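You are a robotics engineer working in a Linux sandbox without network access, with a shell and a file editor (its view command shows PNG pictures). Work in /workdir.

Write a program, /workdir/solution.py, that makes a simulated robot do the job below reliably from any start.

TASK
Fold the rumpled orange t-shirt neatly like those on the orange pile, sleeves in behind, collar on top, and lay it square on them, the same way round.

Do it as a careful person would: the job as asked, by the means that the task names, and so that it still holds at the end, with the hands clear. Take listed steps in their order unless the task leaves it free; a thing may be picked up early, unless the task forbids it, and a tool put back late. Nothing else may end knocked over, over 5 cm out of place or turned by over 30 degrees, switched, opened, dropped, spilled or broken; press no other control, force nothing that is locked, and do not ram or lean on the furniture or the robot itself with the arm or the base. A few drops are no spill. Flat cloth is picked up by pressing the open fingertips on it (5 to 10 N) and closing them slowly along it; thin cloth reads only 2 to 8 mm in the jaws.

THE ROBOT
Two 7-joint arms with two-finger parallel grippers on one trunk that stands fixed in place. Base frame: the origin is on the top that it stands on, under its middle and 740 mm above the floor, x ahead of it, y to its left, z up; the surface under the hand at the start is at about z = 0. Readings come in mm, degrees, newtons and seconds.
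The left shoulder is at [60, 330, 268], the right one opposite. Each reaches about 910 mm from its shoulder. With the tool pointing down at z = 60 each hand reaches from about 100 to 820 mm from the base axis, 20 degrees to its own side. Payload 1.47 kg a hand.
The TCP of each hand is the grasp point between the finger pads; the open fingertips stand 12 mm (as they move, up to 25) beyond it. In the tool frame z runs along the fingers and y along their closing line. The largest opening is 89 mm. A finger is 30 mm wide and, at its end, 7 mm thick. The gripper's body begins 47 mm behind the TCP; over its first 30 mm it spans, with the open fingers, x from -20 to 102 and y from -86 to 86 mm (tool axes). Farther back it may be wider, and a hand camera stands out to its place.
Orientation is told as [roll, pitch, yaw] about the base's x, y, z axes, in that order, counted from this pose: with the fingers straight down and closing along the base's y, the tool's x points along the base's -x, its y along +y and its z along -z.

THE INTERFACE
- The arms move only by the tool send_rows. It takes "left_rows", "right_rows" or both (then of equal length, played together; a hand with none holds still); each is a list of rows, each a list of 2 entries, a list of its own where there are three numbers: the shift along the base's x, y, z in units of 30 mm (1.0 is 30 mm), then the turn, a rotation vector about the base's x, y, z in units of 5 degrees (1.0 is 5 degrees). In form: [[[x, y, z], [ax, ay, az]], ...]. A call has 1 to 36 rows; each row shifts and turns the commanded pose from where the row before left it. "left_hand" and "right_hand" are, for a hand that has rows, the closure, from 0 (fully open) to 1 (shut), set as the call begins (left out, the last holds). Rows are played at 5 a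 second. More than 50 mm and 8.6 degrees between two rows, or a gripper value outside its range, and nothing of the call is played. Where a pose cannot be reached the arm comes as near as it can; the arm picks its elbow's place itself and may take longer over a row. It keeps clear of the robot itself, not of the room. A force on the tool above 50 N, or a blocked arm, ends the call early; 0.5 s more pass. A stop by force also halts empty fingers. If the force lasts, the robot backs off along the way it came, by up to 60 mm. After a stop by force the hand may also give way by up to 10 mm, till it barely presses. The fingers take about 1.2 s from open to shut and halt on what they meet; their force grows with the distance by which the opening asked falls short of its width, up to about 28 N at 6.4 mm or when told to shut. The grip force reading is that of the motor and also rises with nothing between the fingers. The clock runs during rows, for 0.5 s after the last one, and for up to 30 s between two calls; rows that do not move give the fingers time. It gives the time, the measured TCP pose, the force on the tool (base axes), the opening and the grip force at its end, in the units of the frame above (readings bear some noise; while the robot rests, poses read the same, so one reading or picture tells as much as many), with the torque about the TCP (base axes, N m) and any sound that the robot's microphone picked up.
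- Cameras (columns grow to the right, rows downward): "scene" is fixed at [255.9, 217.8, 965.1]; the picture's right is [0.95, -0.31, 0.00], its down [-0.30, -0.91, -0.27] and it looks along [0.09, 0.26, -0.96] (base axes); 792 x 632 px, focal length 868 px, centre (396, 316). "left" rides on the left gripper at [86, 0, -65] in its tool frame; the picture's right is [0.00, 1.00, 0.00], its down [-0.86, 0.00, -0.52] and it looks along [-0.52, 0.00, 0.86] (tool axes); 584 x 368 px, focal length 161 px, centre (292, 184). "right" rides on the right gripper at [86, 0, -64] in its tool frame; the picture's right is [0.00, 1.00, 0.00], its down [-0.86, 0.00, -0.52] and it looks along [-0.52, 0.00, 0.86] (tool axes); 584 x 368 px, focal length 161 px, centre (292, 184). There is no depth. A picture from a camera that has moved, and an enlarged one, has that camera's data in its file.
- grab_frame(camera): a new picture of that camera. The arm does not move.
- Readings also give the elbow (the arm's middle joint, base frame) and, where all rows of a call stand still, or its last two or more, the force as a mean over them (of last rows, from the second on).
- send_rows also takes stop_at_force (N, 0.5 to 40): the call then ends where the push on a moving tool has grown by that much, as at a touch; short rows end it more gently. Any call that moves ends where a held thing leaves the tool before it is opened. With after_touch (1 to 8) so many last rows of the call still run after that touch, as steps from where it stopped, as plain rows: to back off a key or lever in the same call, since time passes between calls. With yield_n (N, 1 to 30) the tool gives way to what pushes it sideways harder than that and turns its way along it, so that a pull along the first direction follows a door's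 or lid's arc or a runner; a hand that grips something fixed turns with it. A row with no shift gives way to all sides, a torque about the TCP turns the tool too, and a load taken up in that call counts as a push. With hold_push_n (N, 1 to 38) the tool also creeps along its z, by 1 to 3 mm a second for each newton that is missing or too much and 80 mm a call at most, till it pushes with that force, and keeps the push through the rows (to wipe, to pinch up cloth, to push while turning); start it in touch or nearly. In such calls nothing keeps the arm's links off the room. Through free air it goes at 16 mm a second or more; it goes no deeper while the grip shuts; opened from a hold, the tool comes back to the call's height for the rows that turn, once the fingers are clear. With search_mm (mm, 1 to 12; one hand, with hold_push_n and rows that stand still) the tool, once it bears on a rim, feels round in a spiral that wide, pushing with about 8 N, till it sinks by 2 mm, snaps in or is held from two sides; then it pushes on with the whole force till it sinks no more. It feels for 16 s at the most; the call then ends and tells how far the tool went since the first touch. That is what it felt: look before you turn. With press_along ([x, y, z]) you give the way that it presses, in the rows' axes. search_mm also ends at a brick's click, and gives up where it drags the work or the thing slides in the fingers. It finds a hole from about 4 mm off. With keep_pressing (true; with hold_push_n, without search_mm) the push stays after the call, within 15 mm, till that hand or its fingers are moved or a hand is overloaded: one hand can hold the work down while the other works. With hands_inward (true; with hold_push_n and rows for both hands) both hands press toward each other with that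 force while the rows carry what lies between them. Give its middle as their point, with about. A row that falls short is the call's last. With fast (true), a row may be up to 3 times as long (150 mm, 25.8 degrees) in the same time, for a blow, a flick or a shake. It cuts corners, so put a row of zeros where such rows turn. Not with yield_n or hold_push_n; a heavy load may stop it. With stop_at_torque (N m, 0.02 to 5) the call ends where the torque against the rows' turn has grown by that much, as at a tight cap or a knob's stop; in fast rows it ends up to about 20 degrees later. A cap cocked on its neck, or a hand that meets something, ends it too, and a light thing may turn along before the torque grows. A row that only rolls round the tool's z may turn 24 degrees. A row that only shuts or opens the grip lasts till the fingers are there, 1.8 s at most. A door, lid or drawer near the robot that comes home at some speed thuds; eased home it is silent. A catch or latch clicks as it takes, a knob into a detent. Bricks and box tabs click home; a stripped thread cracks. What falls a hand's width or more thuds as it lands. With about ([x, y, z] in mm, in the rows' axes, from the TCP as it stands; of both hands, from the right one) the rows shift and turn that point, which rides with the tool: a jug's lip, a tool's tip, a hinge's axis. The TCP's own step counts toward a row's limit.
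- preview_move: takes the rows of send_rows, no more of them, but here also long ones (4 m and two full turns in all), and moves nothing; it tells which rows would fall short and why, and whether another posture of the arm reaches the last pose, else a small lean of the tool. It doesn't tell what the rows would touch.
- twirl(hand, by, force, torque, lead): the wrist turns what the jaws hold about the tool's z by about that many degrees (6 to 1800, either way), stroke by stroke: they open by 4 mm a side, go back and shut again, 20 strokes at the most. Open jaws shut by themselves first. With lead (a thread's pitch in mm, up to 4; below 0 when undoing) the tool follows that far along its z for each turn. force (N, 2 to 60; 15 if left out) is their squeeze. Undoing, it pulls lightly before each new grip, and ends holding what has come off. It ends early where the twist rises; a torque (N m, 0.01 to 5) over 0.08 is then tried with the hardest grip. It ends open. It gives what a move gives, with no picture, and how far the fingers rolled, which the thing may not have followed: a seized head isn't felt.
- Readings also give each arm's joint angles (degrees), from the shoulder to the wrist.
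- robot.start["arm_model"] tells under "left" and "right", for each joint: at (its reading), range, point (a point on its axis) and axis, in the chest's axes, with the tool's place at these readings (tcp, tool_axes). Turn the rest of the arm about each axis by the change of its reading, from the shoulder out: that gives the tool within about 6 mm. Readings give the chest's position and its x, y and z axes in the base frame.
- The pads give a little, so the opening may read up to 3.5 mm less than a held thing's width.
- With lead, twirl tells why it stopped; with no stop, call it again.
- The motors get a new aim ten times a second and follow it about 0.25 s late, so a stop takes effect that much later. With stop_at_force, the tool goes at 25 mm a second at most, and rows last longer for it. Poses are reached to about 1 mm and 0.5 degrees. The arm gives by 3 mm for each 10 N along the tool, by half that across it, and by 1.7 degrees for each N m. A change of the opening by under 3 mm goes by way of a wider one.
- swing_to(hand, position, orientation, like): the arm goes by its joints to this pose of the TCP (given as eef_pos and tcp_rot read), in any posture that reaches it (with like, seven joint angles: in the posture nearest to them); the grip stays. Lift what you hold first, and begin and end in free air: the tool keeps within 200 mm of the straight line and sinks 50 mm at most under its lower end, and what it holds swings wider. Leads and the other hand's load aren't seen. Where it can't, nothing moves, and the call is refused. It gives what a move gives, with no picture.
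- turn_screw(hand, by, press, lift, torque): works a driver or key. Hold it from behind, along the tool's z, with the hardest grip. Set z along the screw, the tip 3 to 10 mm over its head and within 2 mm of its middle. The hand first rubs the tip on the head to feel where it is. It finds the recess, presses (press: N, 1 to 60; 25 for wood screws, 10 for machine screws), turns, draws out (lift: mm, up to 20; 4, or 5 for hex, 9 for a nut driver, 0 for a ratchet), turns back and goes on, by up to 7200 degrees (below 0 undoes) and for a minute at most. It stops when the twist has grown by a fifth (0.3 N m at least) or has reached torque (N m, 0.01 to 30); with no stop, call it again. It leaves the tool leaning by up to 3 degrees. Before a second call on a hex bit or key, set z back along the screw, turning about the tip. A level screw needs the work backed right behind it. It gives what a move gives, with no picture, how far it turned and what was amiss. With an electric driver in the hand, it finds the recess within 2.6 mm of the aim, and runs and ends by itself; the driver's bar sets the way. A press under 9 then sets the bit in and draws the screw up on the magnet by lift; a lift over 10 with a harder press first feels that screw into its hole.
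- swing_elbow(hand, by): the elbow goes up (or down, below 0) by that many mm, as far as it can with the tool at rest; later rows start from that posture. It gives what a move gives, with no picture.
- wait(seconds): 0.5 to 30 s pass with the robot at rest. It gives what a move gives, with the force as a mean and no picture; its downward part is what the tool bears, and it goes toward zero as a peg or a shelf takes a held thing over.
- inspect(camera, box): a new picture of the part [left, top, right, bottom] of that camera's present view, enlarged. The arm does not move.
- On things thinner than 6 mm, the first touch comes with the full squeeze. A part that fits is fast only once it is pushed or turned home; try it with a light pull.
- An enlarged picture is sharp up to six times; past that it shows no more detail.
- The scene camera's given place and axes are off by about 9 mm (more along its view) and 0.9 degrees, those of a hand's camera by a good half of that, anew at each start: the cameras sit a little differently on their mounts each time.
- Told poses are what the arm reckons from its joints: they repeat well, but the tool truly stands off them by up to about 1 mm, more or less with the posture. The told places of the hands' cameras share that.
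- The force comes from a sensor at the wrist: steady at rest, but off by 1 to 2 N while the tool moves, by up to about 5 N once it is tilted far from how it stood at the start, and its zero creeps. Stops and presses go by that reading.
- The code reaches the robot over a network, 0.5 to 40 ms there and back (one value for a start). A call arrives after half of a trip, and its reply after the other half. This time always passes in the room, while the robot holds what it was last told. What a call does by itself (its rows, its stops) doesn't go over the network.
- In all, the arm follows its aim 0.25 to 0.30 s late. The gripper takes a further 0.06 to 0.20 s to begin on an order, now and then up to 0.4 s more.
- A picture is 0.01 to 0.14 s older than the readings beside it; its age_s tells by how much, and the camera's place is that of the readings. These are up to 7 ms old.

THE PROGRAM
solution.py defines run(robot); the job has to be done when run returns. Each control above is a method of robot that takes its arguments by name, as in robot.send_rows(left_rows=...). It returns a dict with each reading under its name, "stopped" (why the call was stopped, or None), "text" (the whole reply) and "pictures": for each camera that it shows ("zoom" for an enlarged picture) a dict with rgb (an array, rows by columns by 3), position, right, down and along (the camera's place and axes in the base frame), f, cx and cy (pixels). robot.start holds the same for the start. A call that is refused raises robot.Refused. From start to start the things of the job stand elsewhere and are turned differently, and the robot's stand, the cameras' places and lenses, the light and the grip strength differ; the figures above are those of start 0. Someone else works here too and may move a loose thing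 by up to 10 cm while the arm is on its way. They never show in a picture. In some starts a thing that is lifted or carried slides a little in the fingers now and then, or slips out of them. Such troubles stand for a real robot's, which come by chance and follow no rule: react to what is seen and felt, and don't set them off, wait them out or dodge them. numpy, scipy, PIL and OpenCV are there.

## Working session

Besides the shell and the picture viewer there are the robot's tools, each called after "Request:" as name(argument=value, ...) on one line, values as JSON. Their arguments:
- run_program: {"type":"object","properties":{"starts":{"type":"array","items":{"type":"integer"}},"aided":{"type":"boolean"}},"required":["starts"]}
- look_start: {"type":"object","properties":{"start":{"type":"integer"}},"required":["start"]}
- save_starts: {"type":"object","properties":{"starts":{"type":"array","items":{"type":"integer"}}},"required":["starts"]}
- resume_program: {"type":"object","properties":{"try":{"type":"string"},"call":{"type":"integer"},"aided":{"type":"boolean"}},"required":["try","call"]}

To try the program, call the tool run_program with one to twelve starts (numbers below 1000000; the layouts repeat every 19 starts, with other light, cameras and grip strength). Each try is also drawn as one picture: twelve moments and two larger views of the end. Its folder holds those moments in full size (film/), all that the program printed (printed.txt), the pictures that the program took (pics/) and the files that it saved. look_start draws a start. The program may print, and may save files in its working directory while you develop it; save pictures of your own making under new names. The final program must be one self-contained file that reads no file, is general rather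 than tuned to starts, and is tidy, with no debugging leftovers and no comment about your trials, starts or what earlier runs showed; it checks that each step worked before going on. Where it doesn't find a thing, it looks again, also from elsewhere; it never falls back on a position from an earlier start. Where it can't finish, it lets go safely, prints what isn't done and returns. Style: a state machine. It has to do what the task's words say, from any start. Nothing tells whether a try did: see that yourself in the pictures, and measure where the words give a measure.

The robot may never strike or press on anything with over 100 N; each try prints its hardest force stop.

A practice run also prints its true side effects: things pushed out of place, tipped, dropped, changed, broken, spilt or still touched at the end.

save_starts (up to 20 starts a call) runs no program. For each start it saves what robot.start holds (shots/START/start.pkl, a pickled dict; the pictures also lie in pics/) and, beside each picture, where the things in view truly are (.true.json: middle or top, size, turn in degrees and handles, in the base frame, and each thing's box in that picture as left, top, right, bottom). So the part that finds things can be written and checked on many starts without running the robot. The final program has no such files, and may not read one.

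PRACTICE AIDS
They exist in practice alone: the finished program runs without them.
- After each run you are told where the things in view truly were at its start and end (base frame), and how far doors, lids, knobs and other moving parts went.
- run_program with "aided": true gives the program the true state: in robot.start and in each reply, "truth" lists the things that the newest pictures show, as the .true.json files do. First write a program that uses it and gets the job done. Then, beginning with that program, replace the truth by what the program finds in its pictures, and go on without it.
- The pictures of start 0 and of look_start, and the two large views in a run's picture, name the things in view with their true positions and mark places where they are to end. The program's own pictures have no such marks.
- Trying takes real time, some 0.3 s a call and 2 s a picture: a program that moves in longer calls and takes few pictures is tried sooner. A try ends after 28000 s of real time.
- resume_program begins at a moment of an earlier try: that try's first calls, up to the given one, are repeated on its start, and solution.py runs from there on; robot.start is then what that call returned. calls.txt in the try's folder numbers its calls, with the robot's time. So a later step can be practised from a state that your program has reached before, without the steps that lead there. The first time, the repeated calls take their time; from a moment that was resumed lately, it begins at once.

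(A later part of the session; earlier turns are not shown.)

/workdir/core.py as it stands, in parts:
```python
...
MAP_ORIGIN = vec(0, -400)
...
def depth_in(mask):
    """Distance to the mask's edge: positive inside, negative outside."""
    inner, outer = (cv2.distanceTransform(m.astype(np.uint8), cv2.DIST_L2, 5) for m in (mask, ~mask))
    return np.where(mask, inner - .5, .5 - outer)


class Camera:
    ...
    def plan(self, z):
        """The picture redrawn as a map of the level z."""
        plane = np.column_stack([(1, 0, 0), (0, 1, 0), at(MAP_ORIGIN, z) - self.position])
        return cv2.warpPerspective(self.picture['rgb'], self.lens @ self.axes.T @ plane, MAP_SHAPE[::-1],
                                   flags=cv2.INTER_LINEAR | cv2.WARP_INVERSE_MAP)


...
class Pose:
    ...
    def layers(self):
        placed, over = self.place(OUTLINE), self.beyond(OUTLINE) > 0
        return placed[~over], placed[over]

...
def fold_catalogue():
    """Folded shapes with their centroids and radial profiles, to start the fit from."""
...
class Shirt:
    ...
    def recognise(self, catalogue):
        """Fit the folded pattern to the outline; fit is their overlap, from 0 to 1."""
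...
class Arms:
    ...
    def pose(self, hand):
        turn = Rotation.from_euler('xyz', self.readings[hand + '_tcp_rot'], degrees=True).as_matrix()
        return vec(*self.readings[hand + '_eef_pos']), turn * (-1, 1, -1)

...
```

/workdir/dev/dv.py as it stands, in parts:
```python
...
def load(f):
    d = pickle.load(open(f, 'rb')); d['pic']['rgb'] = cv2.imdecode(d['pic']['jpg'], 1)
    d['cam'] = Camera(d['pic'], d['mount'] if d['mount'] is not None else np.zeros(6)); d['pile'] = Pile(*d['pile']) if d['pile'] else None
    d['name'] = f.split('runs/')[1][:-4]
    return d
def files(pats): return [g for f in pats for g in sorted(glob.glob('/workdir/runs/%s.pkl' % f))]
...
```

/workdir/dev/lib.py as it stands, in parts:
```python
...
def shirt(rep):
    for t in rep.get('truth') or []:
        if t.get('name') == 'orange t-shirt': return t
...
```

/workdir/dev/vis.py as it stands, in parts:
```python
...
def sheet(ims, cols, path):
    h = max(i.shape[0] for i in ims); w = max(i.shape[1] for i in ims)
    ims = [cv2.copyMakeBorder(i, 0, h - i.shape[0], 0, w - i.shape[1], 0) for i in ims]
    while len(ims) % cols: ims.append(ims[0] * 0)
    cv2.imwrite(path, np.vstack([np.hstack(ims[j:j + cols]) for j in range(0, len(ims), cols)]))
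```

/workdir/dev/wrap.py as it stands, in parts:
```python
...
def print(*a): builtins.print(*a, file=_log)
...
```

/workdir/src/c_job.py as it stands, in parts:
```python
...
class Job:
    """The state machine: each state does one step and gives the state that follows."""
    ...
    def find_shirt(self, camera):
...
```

```bash
cd /workdir; for k in 0 1 2 3 4 5 8 12; do echo "######## $k"; grep -v '^#[0-9]* [0-9]*r\|picture' runs/025_start$k/log.txt | cut -c1-220; tail -n1 runs/025_start$k/log.txt | cut -c1-100;  grep '^#[0-9]* [0-9]*r' runs/025_start$k/log.txt | tail -1 | cut -c1-30; done; cat dev/raw.py dev/dv.py
```

```text
######## 0
== survey (after call 0)
   pile [320.7  50.8] [-14.  219.8 195.6  38.7] edge 597.0 {'left': [0.79, -1.53, -0.37, -0.1, 0.07, -0.05], 'right': [6.04, -3.33, -0.88, 0.08, -0.17, -0.17]}
== assess (after call 26)
   area 29844 ink 191 fit 0.000 None
== shake_out (after call 29)
   grip [449, 570, 0] 55
== shake_out (after call 40)
   grip [410, 491, 0] 91
== spread (after call 47)
   grip [524, 342, 0] 78
== assess (after call 55)
   area 100771 ink 353 fit 0.948 [528.93, 532.73, 225.23, 136.29, 40.73, 0.04, 0.03]
== shake_out (after call 58)
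   grip [570, 257, 0] 82
== shake_out (after call 69)
   grip [531, 388, 0] -55
== spread (after call 76)
   grip [358, 422, 0] 70
== assess (after call 84)
   area 93058 ink 0 fit 0.928 [571.78, 515.16, 145.54, 221.38, -11.24, 0.06, 0.05]
== shake_out (after call 87)
   grip [572, 232, 0] -88
Not done: the shirt does not lie neatly folded on the pile (too many steps went wrong).
Not done: the shirt does not lie neatly folded on the pile (too many steps went wrong).
#105 1550r 256.2s | L [440, 49
######## 1
== survey (after call 0)
   pile [347.3 -30.9] [ 22.4 220.5 196.4  48.9] edge 600.0 {'left': [1.14, 0.79, 0.26, -0.18, -0.19, -0.09], 'right': [0.64, 3.45, 0.96, 0.01, -0.14, -0.22]}
== assess (after call 26)
   area 30688 ink 238 fit 0.000 None
== shake_out (after call 29)
   grip [448, 570, 0] 56
== shake_out (after call 40)
   grip [383, 486, 0] 77
== shake_out (after call 51)
   grip [530, 402, 0] -58
== spread (after call 58)
   grip [393, 391, 0] 94
== assess (after call 66)
   area 87087 ink 814 fit 0.827 [421.14, 441.82, 9.17, 139.3, 66.17, 0.13, 0.0]
== shake_out (after call 69)
   grip [513, 706, 0] 80
== spread (after call 76)
   grip [306, 409, 0] 49
     ! right hand out of reach, approached as far as the arm can: row 10 (row 10: the arm would meet the other arm; short by 34.0 mm and 1.0 degrees)
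spread: the right hand fell short: None
== recover (after call 77)
== assess (after call 85)
   area 65043 ink 559 fit 0.000 None
Not done: the shirt does not lie neatly folded on the pile (too many steps went wrong).
Not done: the shirt does not lie neatly folded on the pile (too many steps went wrong).
#91 1154r 203.3s | L [440, 499
######## 2
== survey (after call 0)
   pile [316.5  44.8] [ 21.  216.9 193.3  45.1] edge 598.0 {'left': [-0.78, 1.45, 0.44, -0.54, 0.16, -0.1], 'right': [-0.48, -1.05, -0.26, 0.04, 0.0, -0.25]}
== assess (after call 26)
   area 30749 ink 230 fit 0.000 None
== shake_out (after call 29)
   grip [447, 568, 0] 56
== shake_out (after call 40)
   grip [369, 498, 0] 54
== spread (after call 47)
   grip [480, 332, 0] 90
== assess (after call 55)
   area 114677 ink 1347 fit 0.956 [486.37, 506.0, 236.5, 130.45, 71.58, 0.03, 0.02]
== shake_out (after call 58)
   grip [572, 240, 0] -84
== spread (after call 65)
   grip [367, 363, 0] 59
== assess (after call 75)
   area 51602 ink 279 fit 0.000 None
== shake_out (after call 78)
   grip [511, 724, 0] 93
== spread (after call 85)
   grip [404, 345, 0] 79
Not done: the shirt does not lie neatly folded on the pile (too many steps went wrong).
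Not done: the shirt does not lie neatly folded on the pile (too many steps went wrong).
#96 1323r 224.4s | L [440, 500
######## 3
== survey (after call 0)
   pile [358.6 -51.5] [-12.2 224.5 199.8  37.3] edge 603.0 {'left': [3.26, -6.66, -2.33, -0.47, 0.24, 0.45], 'right': [-2.58, -1.48, -0.43, 0.21, -0.31, 0.21]}
== assess (after call 26)
   area 28587 ink 235 fit 0.000 None
== shake_out (after call 29)
   grip [453, 567, 0] 55
== shake_out (after call 40)
   grip [405, 492, 0] 103
== shake_out (after call 51)
   grip [555, 386, 0] -73
== spread (after call 58)
   grip [365, 413, 0] 63
== assess (after call 66)
   area 122152 ink 0 fit 0.963 [483.03, 468.09, 314.56, 49.8, 86.98, 0.02, 0.01]
== shake_out (after call 69)
   grip [531, 740, 0] 81
== spread (after call 76)
   grip [403, 331, 0] 70
== assess (after call 84)
   area 103449 ink 0 fit 0.956 [523.15, 453.84, 322.15, 44.36, 50.56, 0.05, 0.01]
== turn_over (after call 89)
   grip [[324, 389], [529, 739]]
Not done: the shirt does not lie neatly folded on the pile (too many steps went wrong).
Not done: the shirt does not lie neatly folded on the pile (too many steps went wrong).
#102 1535r 244.6s | L [440, 50
######## 4
== survey (after call 0)
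   pile [319.2  56.4] [ 23.4 225.4 201.1  53.5] edge 598.0 {'left': [-0.14, -3.53, -1.05, -0.23, -0.14, -0.73], 'right': [1.15, 8.8, 1.65, 0.29, -0.08, -0.09]}
== assess (after call 28)
   area 30294 ink 186 fit 0.000 None
== shake_out (after call 31)
   grip [449, 570, 0] 56
== shake_out (after call 42)
   grip [387, 489, 0] 108
== shake_out (after call 53)
   grip [510, 436, 0] 88
== shake_out (after call 64)
   grip [487, 426, 0] 81
== shake_out (after call 75)
   grip [538, 476, 0] 107
== spread (after call 82)
   grip [462, 332, 0] 75
== assess (after call 90)
   area 103656 ink 400 fit 0.958 [504.3, 493.16, 315.28, 47.27, 58.65, -0.0, 0.08]
== shake_out (after call 93)
   grip [505, 734, 0] 100
== spread (after call 100)
   grip [437, 346, 0] 97
Not done: the shirt does not lie neatly folded on the pile (too many steps went wrong).
Not done: the shirt does not lie neatly folded on the pile (too many steps went wrong).
#111 1573r 275.2s | L [440, 50
######## 5
== survey (after call 0)
   pile [358.4  79. ] [  9.5 218.8 194.7  47.9] edge 605.0 {'left': [-0.95, -0.22, 0.23, -0.26, 0.25, -0.39], 'right': [-0.52, 1.22, 0.38, 0.02, 0.29, -0.26]}
== assess (after call 28)
   area 30595 ink 323 fit 0.000 None
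== shake_out (after call 31)
   grip [451, 571, 0] 55
== shake_out (after call 42)
   grip [435, 478, 0] 101
== spread (after call 49)
   grip [448, 348, 0] 94
== assess (after call 57)
   area 77574 ink 0 fit 0.873 [576.54, 461.69, 340.17, 37.26, 36.55, 0.1, 0.07]
== shake_out (after call 60)
   grip [524, 716, 0] 82
== spread (after call 67)
   grip [413, 350, 0] 92
== assess (after call 75)
   area 83103 ink 0 fit 0.936 [577.94, 457.73, 337.27, 36.94, 37.8, 0.1, 0.08]
== turn_over (after call 78)
   grip [[409, 363], [542, 723]]
== assess (after call 87)
   area 152882 ink 3526 fit 0.945 [404.7, 448.15, 215.12, 149.06, 173.77, 0.05, 0.01]
Not done: the shirt does not lie neatly folded on the pile (too many steps went wrong).
Not done: the shirt does not lie neatly folded on the pile (too many steps went wrong).
#93 1246r 204.3s | L [440, 500
######## 8
== survey (after call 0)
   pile [341.2  20.4] [-12.2 222.  198.   50.7] edge 604.0 {'left': [-3.15, -1.18, -0.09, -0.02, 0.01, -0.43], 'right': [1.54, 3.44, 0.93, -0.03, -0.02, -0.29]}
== assess (after call 26)
   area 30240 ink 253 fit 0.000 None
== shake_out (after call 29)
   grip [449, 570, 0] 55
== shake_out (after call 40)
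   grip [407, 507, 0] 91
== shake_out (after call 51)
   grip [451, 411, 0] 69
== shake_out (after call 62)
   grip [511, 390, 0] -51
== spread (after call 69)
   grip [423, 368, 0] 94
== assess (after call 77)
   area 103372 ink 1643 fit 0.874 [488.47, 474.9, 230.49, 137.05, 81.74, 0.08, 0.07]
== shake_out (after call 80)
   grip [521, 747, 0] 74
== spread (after call 87)
   grip [443, 389, 0] 86
== assess (after call 95)
   area 55115 ink 0 fit 0.000 None
Not done: the shirt does not lie neatly folded on the pile (too many steps went wrong).
Not done: the shirt does not lie neatly folded on the pile (too many steps went wrong).
#101 1390r 240.3s | L [439, 49
######## 12
== survey (after call 0)
   pile [339.5 104.2] [ -9.5 222.5 198.2  50.1] edge 597.0 {'left': [1.23, -2.59, -1.34, -0.34, -0.07, 0.51], 'right': [0.97, 1.33, 0.44, 0.16, 0.05, -0.26]}
== assess (after call 28)
   area 30758 ink 149 fit 0.000 None
== shake_out (after call 31)
   grip [449, 570, 0] 56
== shake_out (after call 44)
   grip [402, 517, 0] 82
== shake_out (after call 55)
   grip [430, 526, 0] 71
== shake_out (after call 66)
   grip [498, 432, 0] -54
== shake_out (after call 77)
   grip [345, 489, 0] 58
== spread (after call 84)
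   grip [471, 348, 0] 89
== assess (after call 92)
   area 117182 ink 0 fit 0.933 [470.83, 493.75, 235.37, 132.06, 95.33, 0.06, 0.05]
== shake_out (after call 95)
   grip [585, 256, 0] -71
== shake_out (after call 109)
   grip [345, 449, 0] 54
Not done: the shirt does not lie neatly folded on the pile (too many steps went wrong).
Not done: the shirt does not lie neatly folded on the pile (too many steps went wrong).
#123 1597r 276.7s | L [440, 50
from dv import *
sheet([raw(load(f), int(sys.argv[2])) for f in files(sys.argv[3:])], int(sys.argv[1]), '/workdir/pics/b.jpg')
import sys, glob, time, pickle
exec(open('/workdir/core.py').read())
from vis import sheet
I = lambda a: np.round(a).astype(int).tolist()
def load(f):
    d = pickle.load(open(f, 'rb')); d['pic']['rgb'] = cv2.imdecode(d['pic']['jpg'], 1)
    d['cam'] = Camera(d['pic'], d['mount'] if d['mount'] is not None else np.zeros(6)); d['pile'] = Pile(*d['pile']) if d['pile'] else None
    d['name'] = f.split('runs/')[1][:-4]
    return d
def files(pats): return [g for f in pats for g in sorted(glob.glob('/workdir/runs/%s.pkl' % f))]
def raw(d, w=480):
    im = d['pic']['rgb'][..., ::-1]; im = cv2.resize(im, (w, int(w * im.shape[0] / im.shape[1])), interpolation=cv2.INTER_AREA)
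    cv2.putText(im, d['name'], (5, 15), 0, .45, (255, 255, 255), 1); return im
```

```bash
cd /workdir/dev; cat vis.py; cat fit_test.py; ls ../runs/025_start0; python3 - <<'E'
from dv import *
d=load(files(['025_start0/*assess_left'])[1])
print(d['truth'])
E
```

```text
import numpy as np, cv2, pickle
def proj(pic, P):
    d = np.asarray(P, float) - pic['position']
    z = d @ pic['along']
    return np.stack([pic['cx'] + pic['f'] * (d @ pic['right']) / z, pic['cy'] + pic['f'] * (d @ pic['down']) / z], -1), z
def ortho(pic, x0, x1, y0, y1, z=0, res=1.0, grid=True):
    # rows = x (down = +x), cols = y (right = +y)
    xs = np.arange(x0, x1, res); ys = np.arange(y0, y1, res)
    X, Y = np.meshgrid(xs, ys, indexing='ij')
    uv, d = proj(pic, np.stack([X, Y, np.full_like(X, z)], -1))
    uv[d < 10] = -10
    im = cv2.remap(pic['rgb'], uv[..., 0].astype('f4') - .5, uv[..., 1].astype('f4') - .5, cv2.INTER_CUBIC)[..., ::-1].copy()
    if grid:
        for x in range(int(np.ceil(x0 / 100)) * 100, int(x1), 100):
            for y in range(int(np.ceil(y0 / 100)) * 100, int(y1), 100):
                cv2.drawMarker(im, (int((y - y0) / res), int((x - x0) / res)), (255, 255, 0), cv2.MARKER_CROSS, 6, 1)
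            cv2.putText(im, str(x), (2, int((x - x0) / res) + 4), 0, .4, (255, 255, 0), 1)
        for y in range(int(np.ceil(y0 / 100)) * 100, int(y1), 100):
            cv2.putText(im, str(y), (int((y - y0) / res) - 12, 12), 0, .4, (255, 255, 0), 1)
    return im
def load(f): return pickle.load(open(f, 'rb'))
def sheet(ims, cols, path):
    h = max(i.shape[0] for i in ims); w = max(i.shape[1] for i in ims)
    ims = [cv2.copyMakeBorder(i, 0, h - i.shape[0], 0, w - i.shape[1], 0) for i in ims]
    while len(ims) % cols: ims.append(ims[0] * 0)
    cv2.imwrite(path, np.vstack([np.hstack(ims[j:j + cols]) for j in range(0, len(ims), cols)]))
import sys, glob, time, pickle
exec(open('/workdir/src/a_vision.py').read())
from vis import sheet
def overlay(view, shirt, name, x0=90, x1=670, y0=120, y1=820):
    im = view.camera.plan(view.z)[..., ::-1].copy()
    P = lambda p: np.round(np.asarray(p) - MAP_ORIGIN).astype(np.int32)
    if shirt is not None:
        cv2.polylines(im, [P(shirt.outline)], True, (0, 255, 255), 1)
        if shirt.pose is not None:
            for l, c in zip(shirt.pose.layers(), ((255, 255, 0), (255, 0, 255))):
                if len(l) > 2: cv2.polylines(im, [P(l)], True, c, 1)
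    im[view.ink] = (255, 0, 0)
    im = im.transpose(1, 0, 2)[x0:x1, y0 + 400:y1 + 400].copy()
    cv2.putText(im, name, (5, 15), 0, .5, (255, 255, 255), 1)
    return im
if __name__ == '__main__':
    t = time.time(); cat = fold_catalogue(); print(len(cat), time.time() - t)
    ims = []
    for f in sys.argv[1:]:
        for g in sorted(glob.glob('/workdir/runs/%s.pkl' % f)):
            d = pickle.load(open(g, 'rb')); t = time.time()
            v = View(Camera(d['pic']), 3)
            pile = Pile(vec(315, 50), 23, 250, 220, 50, None)
            hid = pile_shadow(pile, v, 12) | ~v.seen; hid[:, 606:] = True
            s = Shirt(v, outlines(v.cloth & ~pile_shadow(pile, v, 12), 5000)[0], hid); t1 = time.time()
            s.recognise(cat)
            print(g[14:], 'area', s.area, 'ink', len(s.ink), 'fit %.3f' % s.fit, np.round(s.pose.values, 2), '%.2f %.2f' % (t1 - t, time.time() - t1))
            ims.append(overlay(v, s, g[14:-4] + ' %.3f' % s.fit))
    sheet(ims, 3, '/workdir/pics/b.jpg')
003_survey_right.pkl
005_survey_right.pkl
007_survey_right.pkl
009_survey_right.pkl
011_survey_right.pkl
013_survey_left.pkl
016_survey_left.pkl
018_survey_left.pkl
020_survey_left.pkl
022_survey_left.pkl
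025_survey_right.pkl
026_survey_left.pkl
028_assess_right.pkl
029_assess_left.pkl
036_shake_out_right.pkl
047_shake_out_right.pkl
057_assess_right.pkl
058_assess_left.pkl
065_shake_out_right.pkl
076_shake_out_right.pkl
086_assess_right.pkl
087_assess_left.pkl
094_shake_out_right.pkl
calls.txt
film
film.png
job.pk
log.txt
pics
printed.txt
solution.py
[{'name': 'orange t-shirt', 'centre': [470.0, 525.0, 6.0], 'corners': [[584.0, 236.0, 5.0], [543.0, 753.0, 23.0], [346.0, 662.0, 4.0], [277.0, 424.0, 10.0]], 'top_z': 37.0, 'own_corners': [[576.0, 230.0, 2.0], [349.0, 431.0, 14.0], [496.0, 717.0, 24.0], [283.0, 434.0, 10.0]], 'lies_open': 0.57, 'neck': [397.0, 690.0, 2.0]}, {'name': 'folded orange t-shirt', 'centre': [322.0, 55.0, 40.0], 'size': [215.0, 244.0, 21.0], 'yaw': 77.0, 'tilt': 0, 'foot_top_z': [30.0, 50.0]}, {'name': 'folded orange t-shirt', 'centre': [312.0, 58.0, 19.0], 'size': [215.0, 244.0, 21.0], 'yaw': 74.0, 'tilt': 0, 'foot_top_z': [7.0, 31.0]}, {'name': 'shirt board', 'centre': [316.0, 54.0, 5.0], 'size': [260.0, 310.0, 9.0], 'yaw': 76.0, 'tilt': 0, 'foot_top_z': [0.0, 9.0]}]
```

View /workdir/runs/025_start0/film.png

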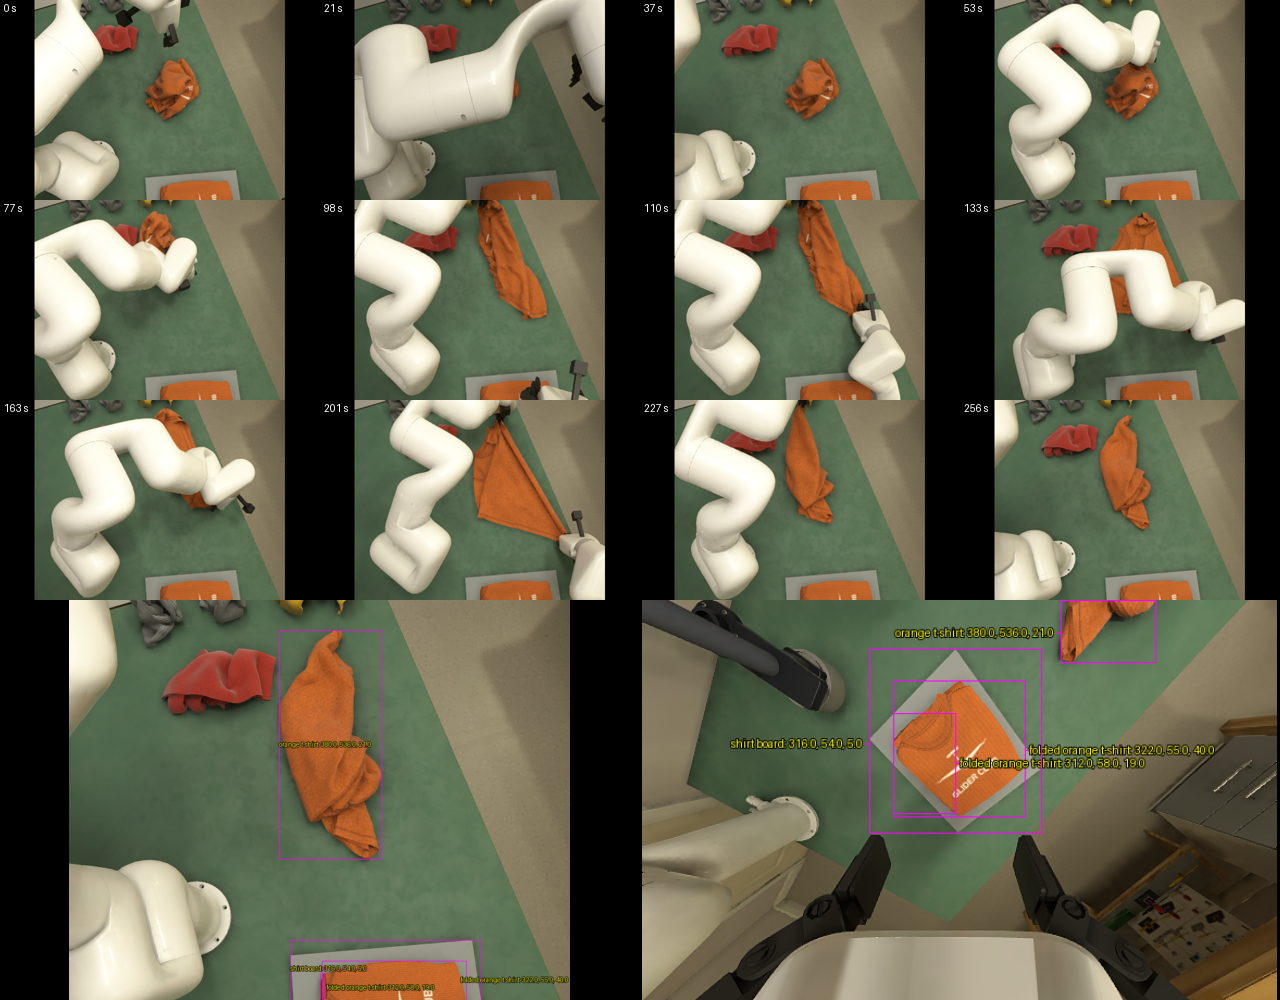

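```bash
cd /workdir/dev; cat > ov.py <<'E'
from dv import *
_cat = []
def job_of(d):
    j = Job.__new__(Job); j.pile, j.table_edge, j.axis = d['pile'], d['edge'], d['axis']
    if not _cat: _cat.extend(fold_catalogue())
    j.catalogue = _cat
    j.shirt, v = j.find_shirt(d['cam']); j.clearance = -depth_in(v.red)
    return j, v
def overlay(d, j, view, fit=True, x0=130, x1=680, y0=130, y1=850, scale=1, marks=()):
    im = view.camera.plan(view.z)[..., ::-1].transpose(1, 0, 2).copy()
    P = lambda p: np.round((np.asarray(p)[..., :2] - MAP_ORIGIN)[..., ::-1]).astype(np.int32)
    s = j.shirt
    if s is not None and s.pose is not None and fit:
        for l, c in zip(s.pose.layers(), ((255, 255, 0), (255, 0, 255))):
            if len(l) > 2: cv2.polylines(im, [P(l)], True, c, 1)
    for t in d['truth'] or []:
        if t['name'] == 'orange t-shirt':
            for n, p in zip(('H', 'H', 'S', 'S', 'N'), t['own_corners'] + [t['neck']]):
                cv2.circle(im, tuple(P(p).tolist()), 3, (255, 255, 255), -1); cv2.putText(im, n, tuple((P(p) + 5).tolist()), 0, .6, (255, 255, 255), 2)
    for p in marks: cv2.circle(im, tuple(P(p).tolist()), 6, (255, 0, 0), 2)
    for x in range(0, 720, 100):
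        for y in range(-400, 920, 100): cv2.drawMarker(im, (y + 400, x), (0, 255, 255), cv2.MARKER_CROSS, 6, 1)
    im = im[x0:x1, y0 + 400:y1 + 400].copy()
    if scale != 1: im = cv2.resize(im, None, fx=scale, fy=scale, interpolation=cv2.INTER_AREA)
    cv2.putText(im, d['name'] + (' %.3f' % s.fit if s is not None else ''), (5, 15), 0, .5, (255, 255, 255), 1)
    return im
if __name__ == '__main__':
    ims = []
    for f in files(sys.argv[3:]):
        d = load(f); j, v = job_of(d)
        if j.shirt is None or j.shirt.area < 40000 and 'assess' in f: continue
        if j.shirt.area > 75000 and 'shake' not in f: j.shirt.recognise(j.catalogue)
        ims.append(overlay(d, j, v, scale=float(sys.argv[2])))
    sheet(ims, int(sys.argv[1]), '/workdir/pics/b.jpg')
E
python3 ov.py 4 .68 '025_start?/*assess_left' '025_start12/*assess_left'
```

```text
(no output)
```

View /workdir/pics/b.jpg

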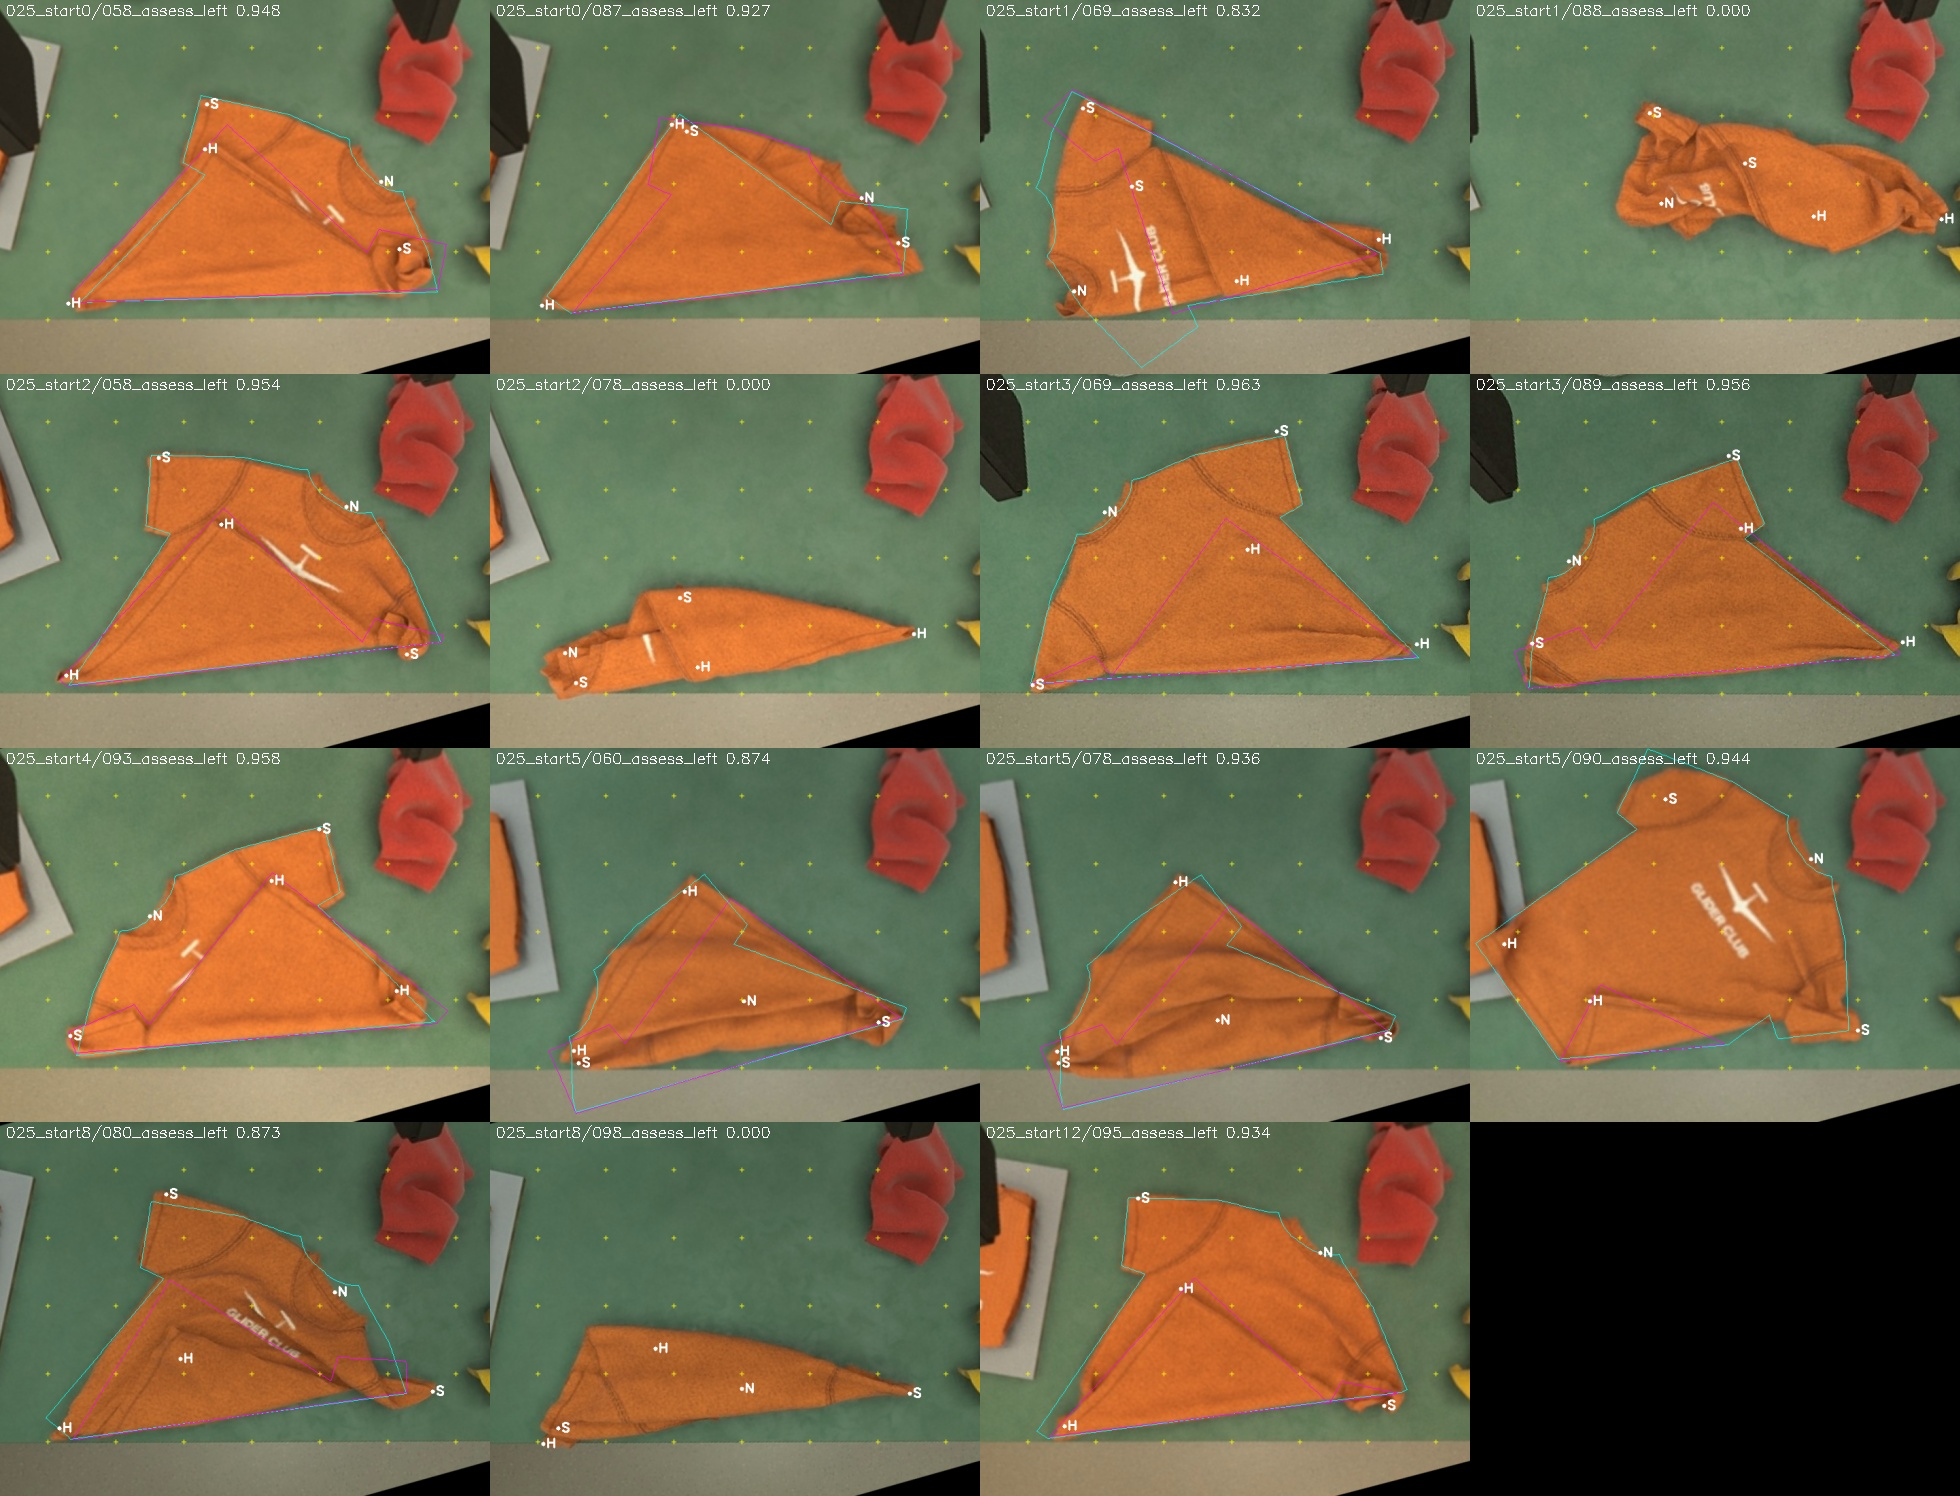

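```bash
cd /workdir/dev; cat > ov2.py <<'E'
from ov import *
ims = []
for f in files(sys.argv[3:]):
    d = load(f); j, v = job_of(d)
    ims.append(overlay(d, j, v, x0=250, x1=620, y0=230, y1=700, scale=float(sys.argv[2])))
sheet(ims, int(sys.argv[1]), '/workdir/pics/b.jpg')
E
python3 ov2.py 6 .7 '025_start?/*shake_out_right' '025_start12/*shake_out_right'
```

```text
(no output)
```

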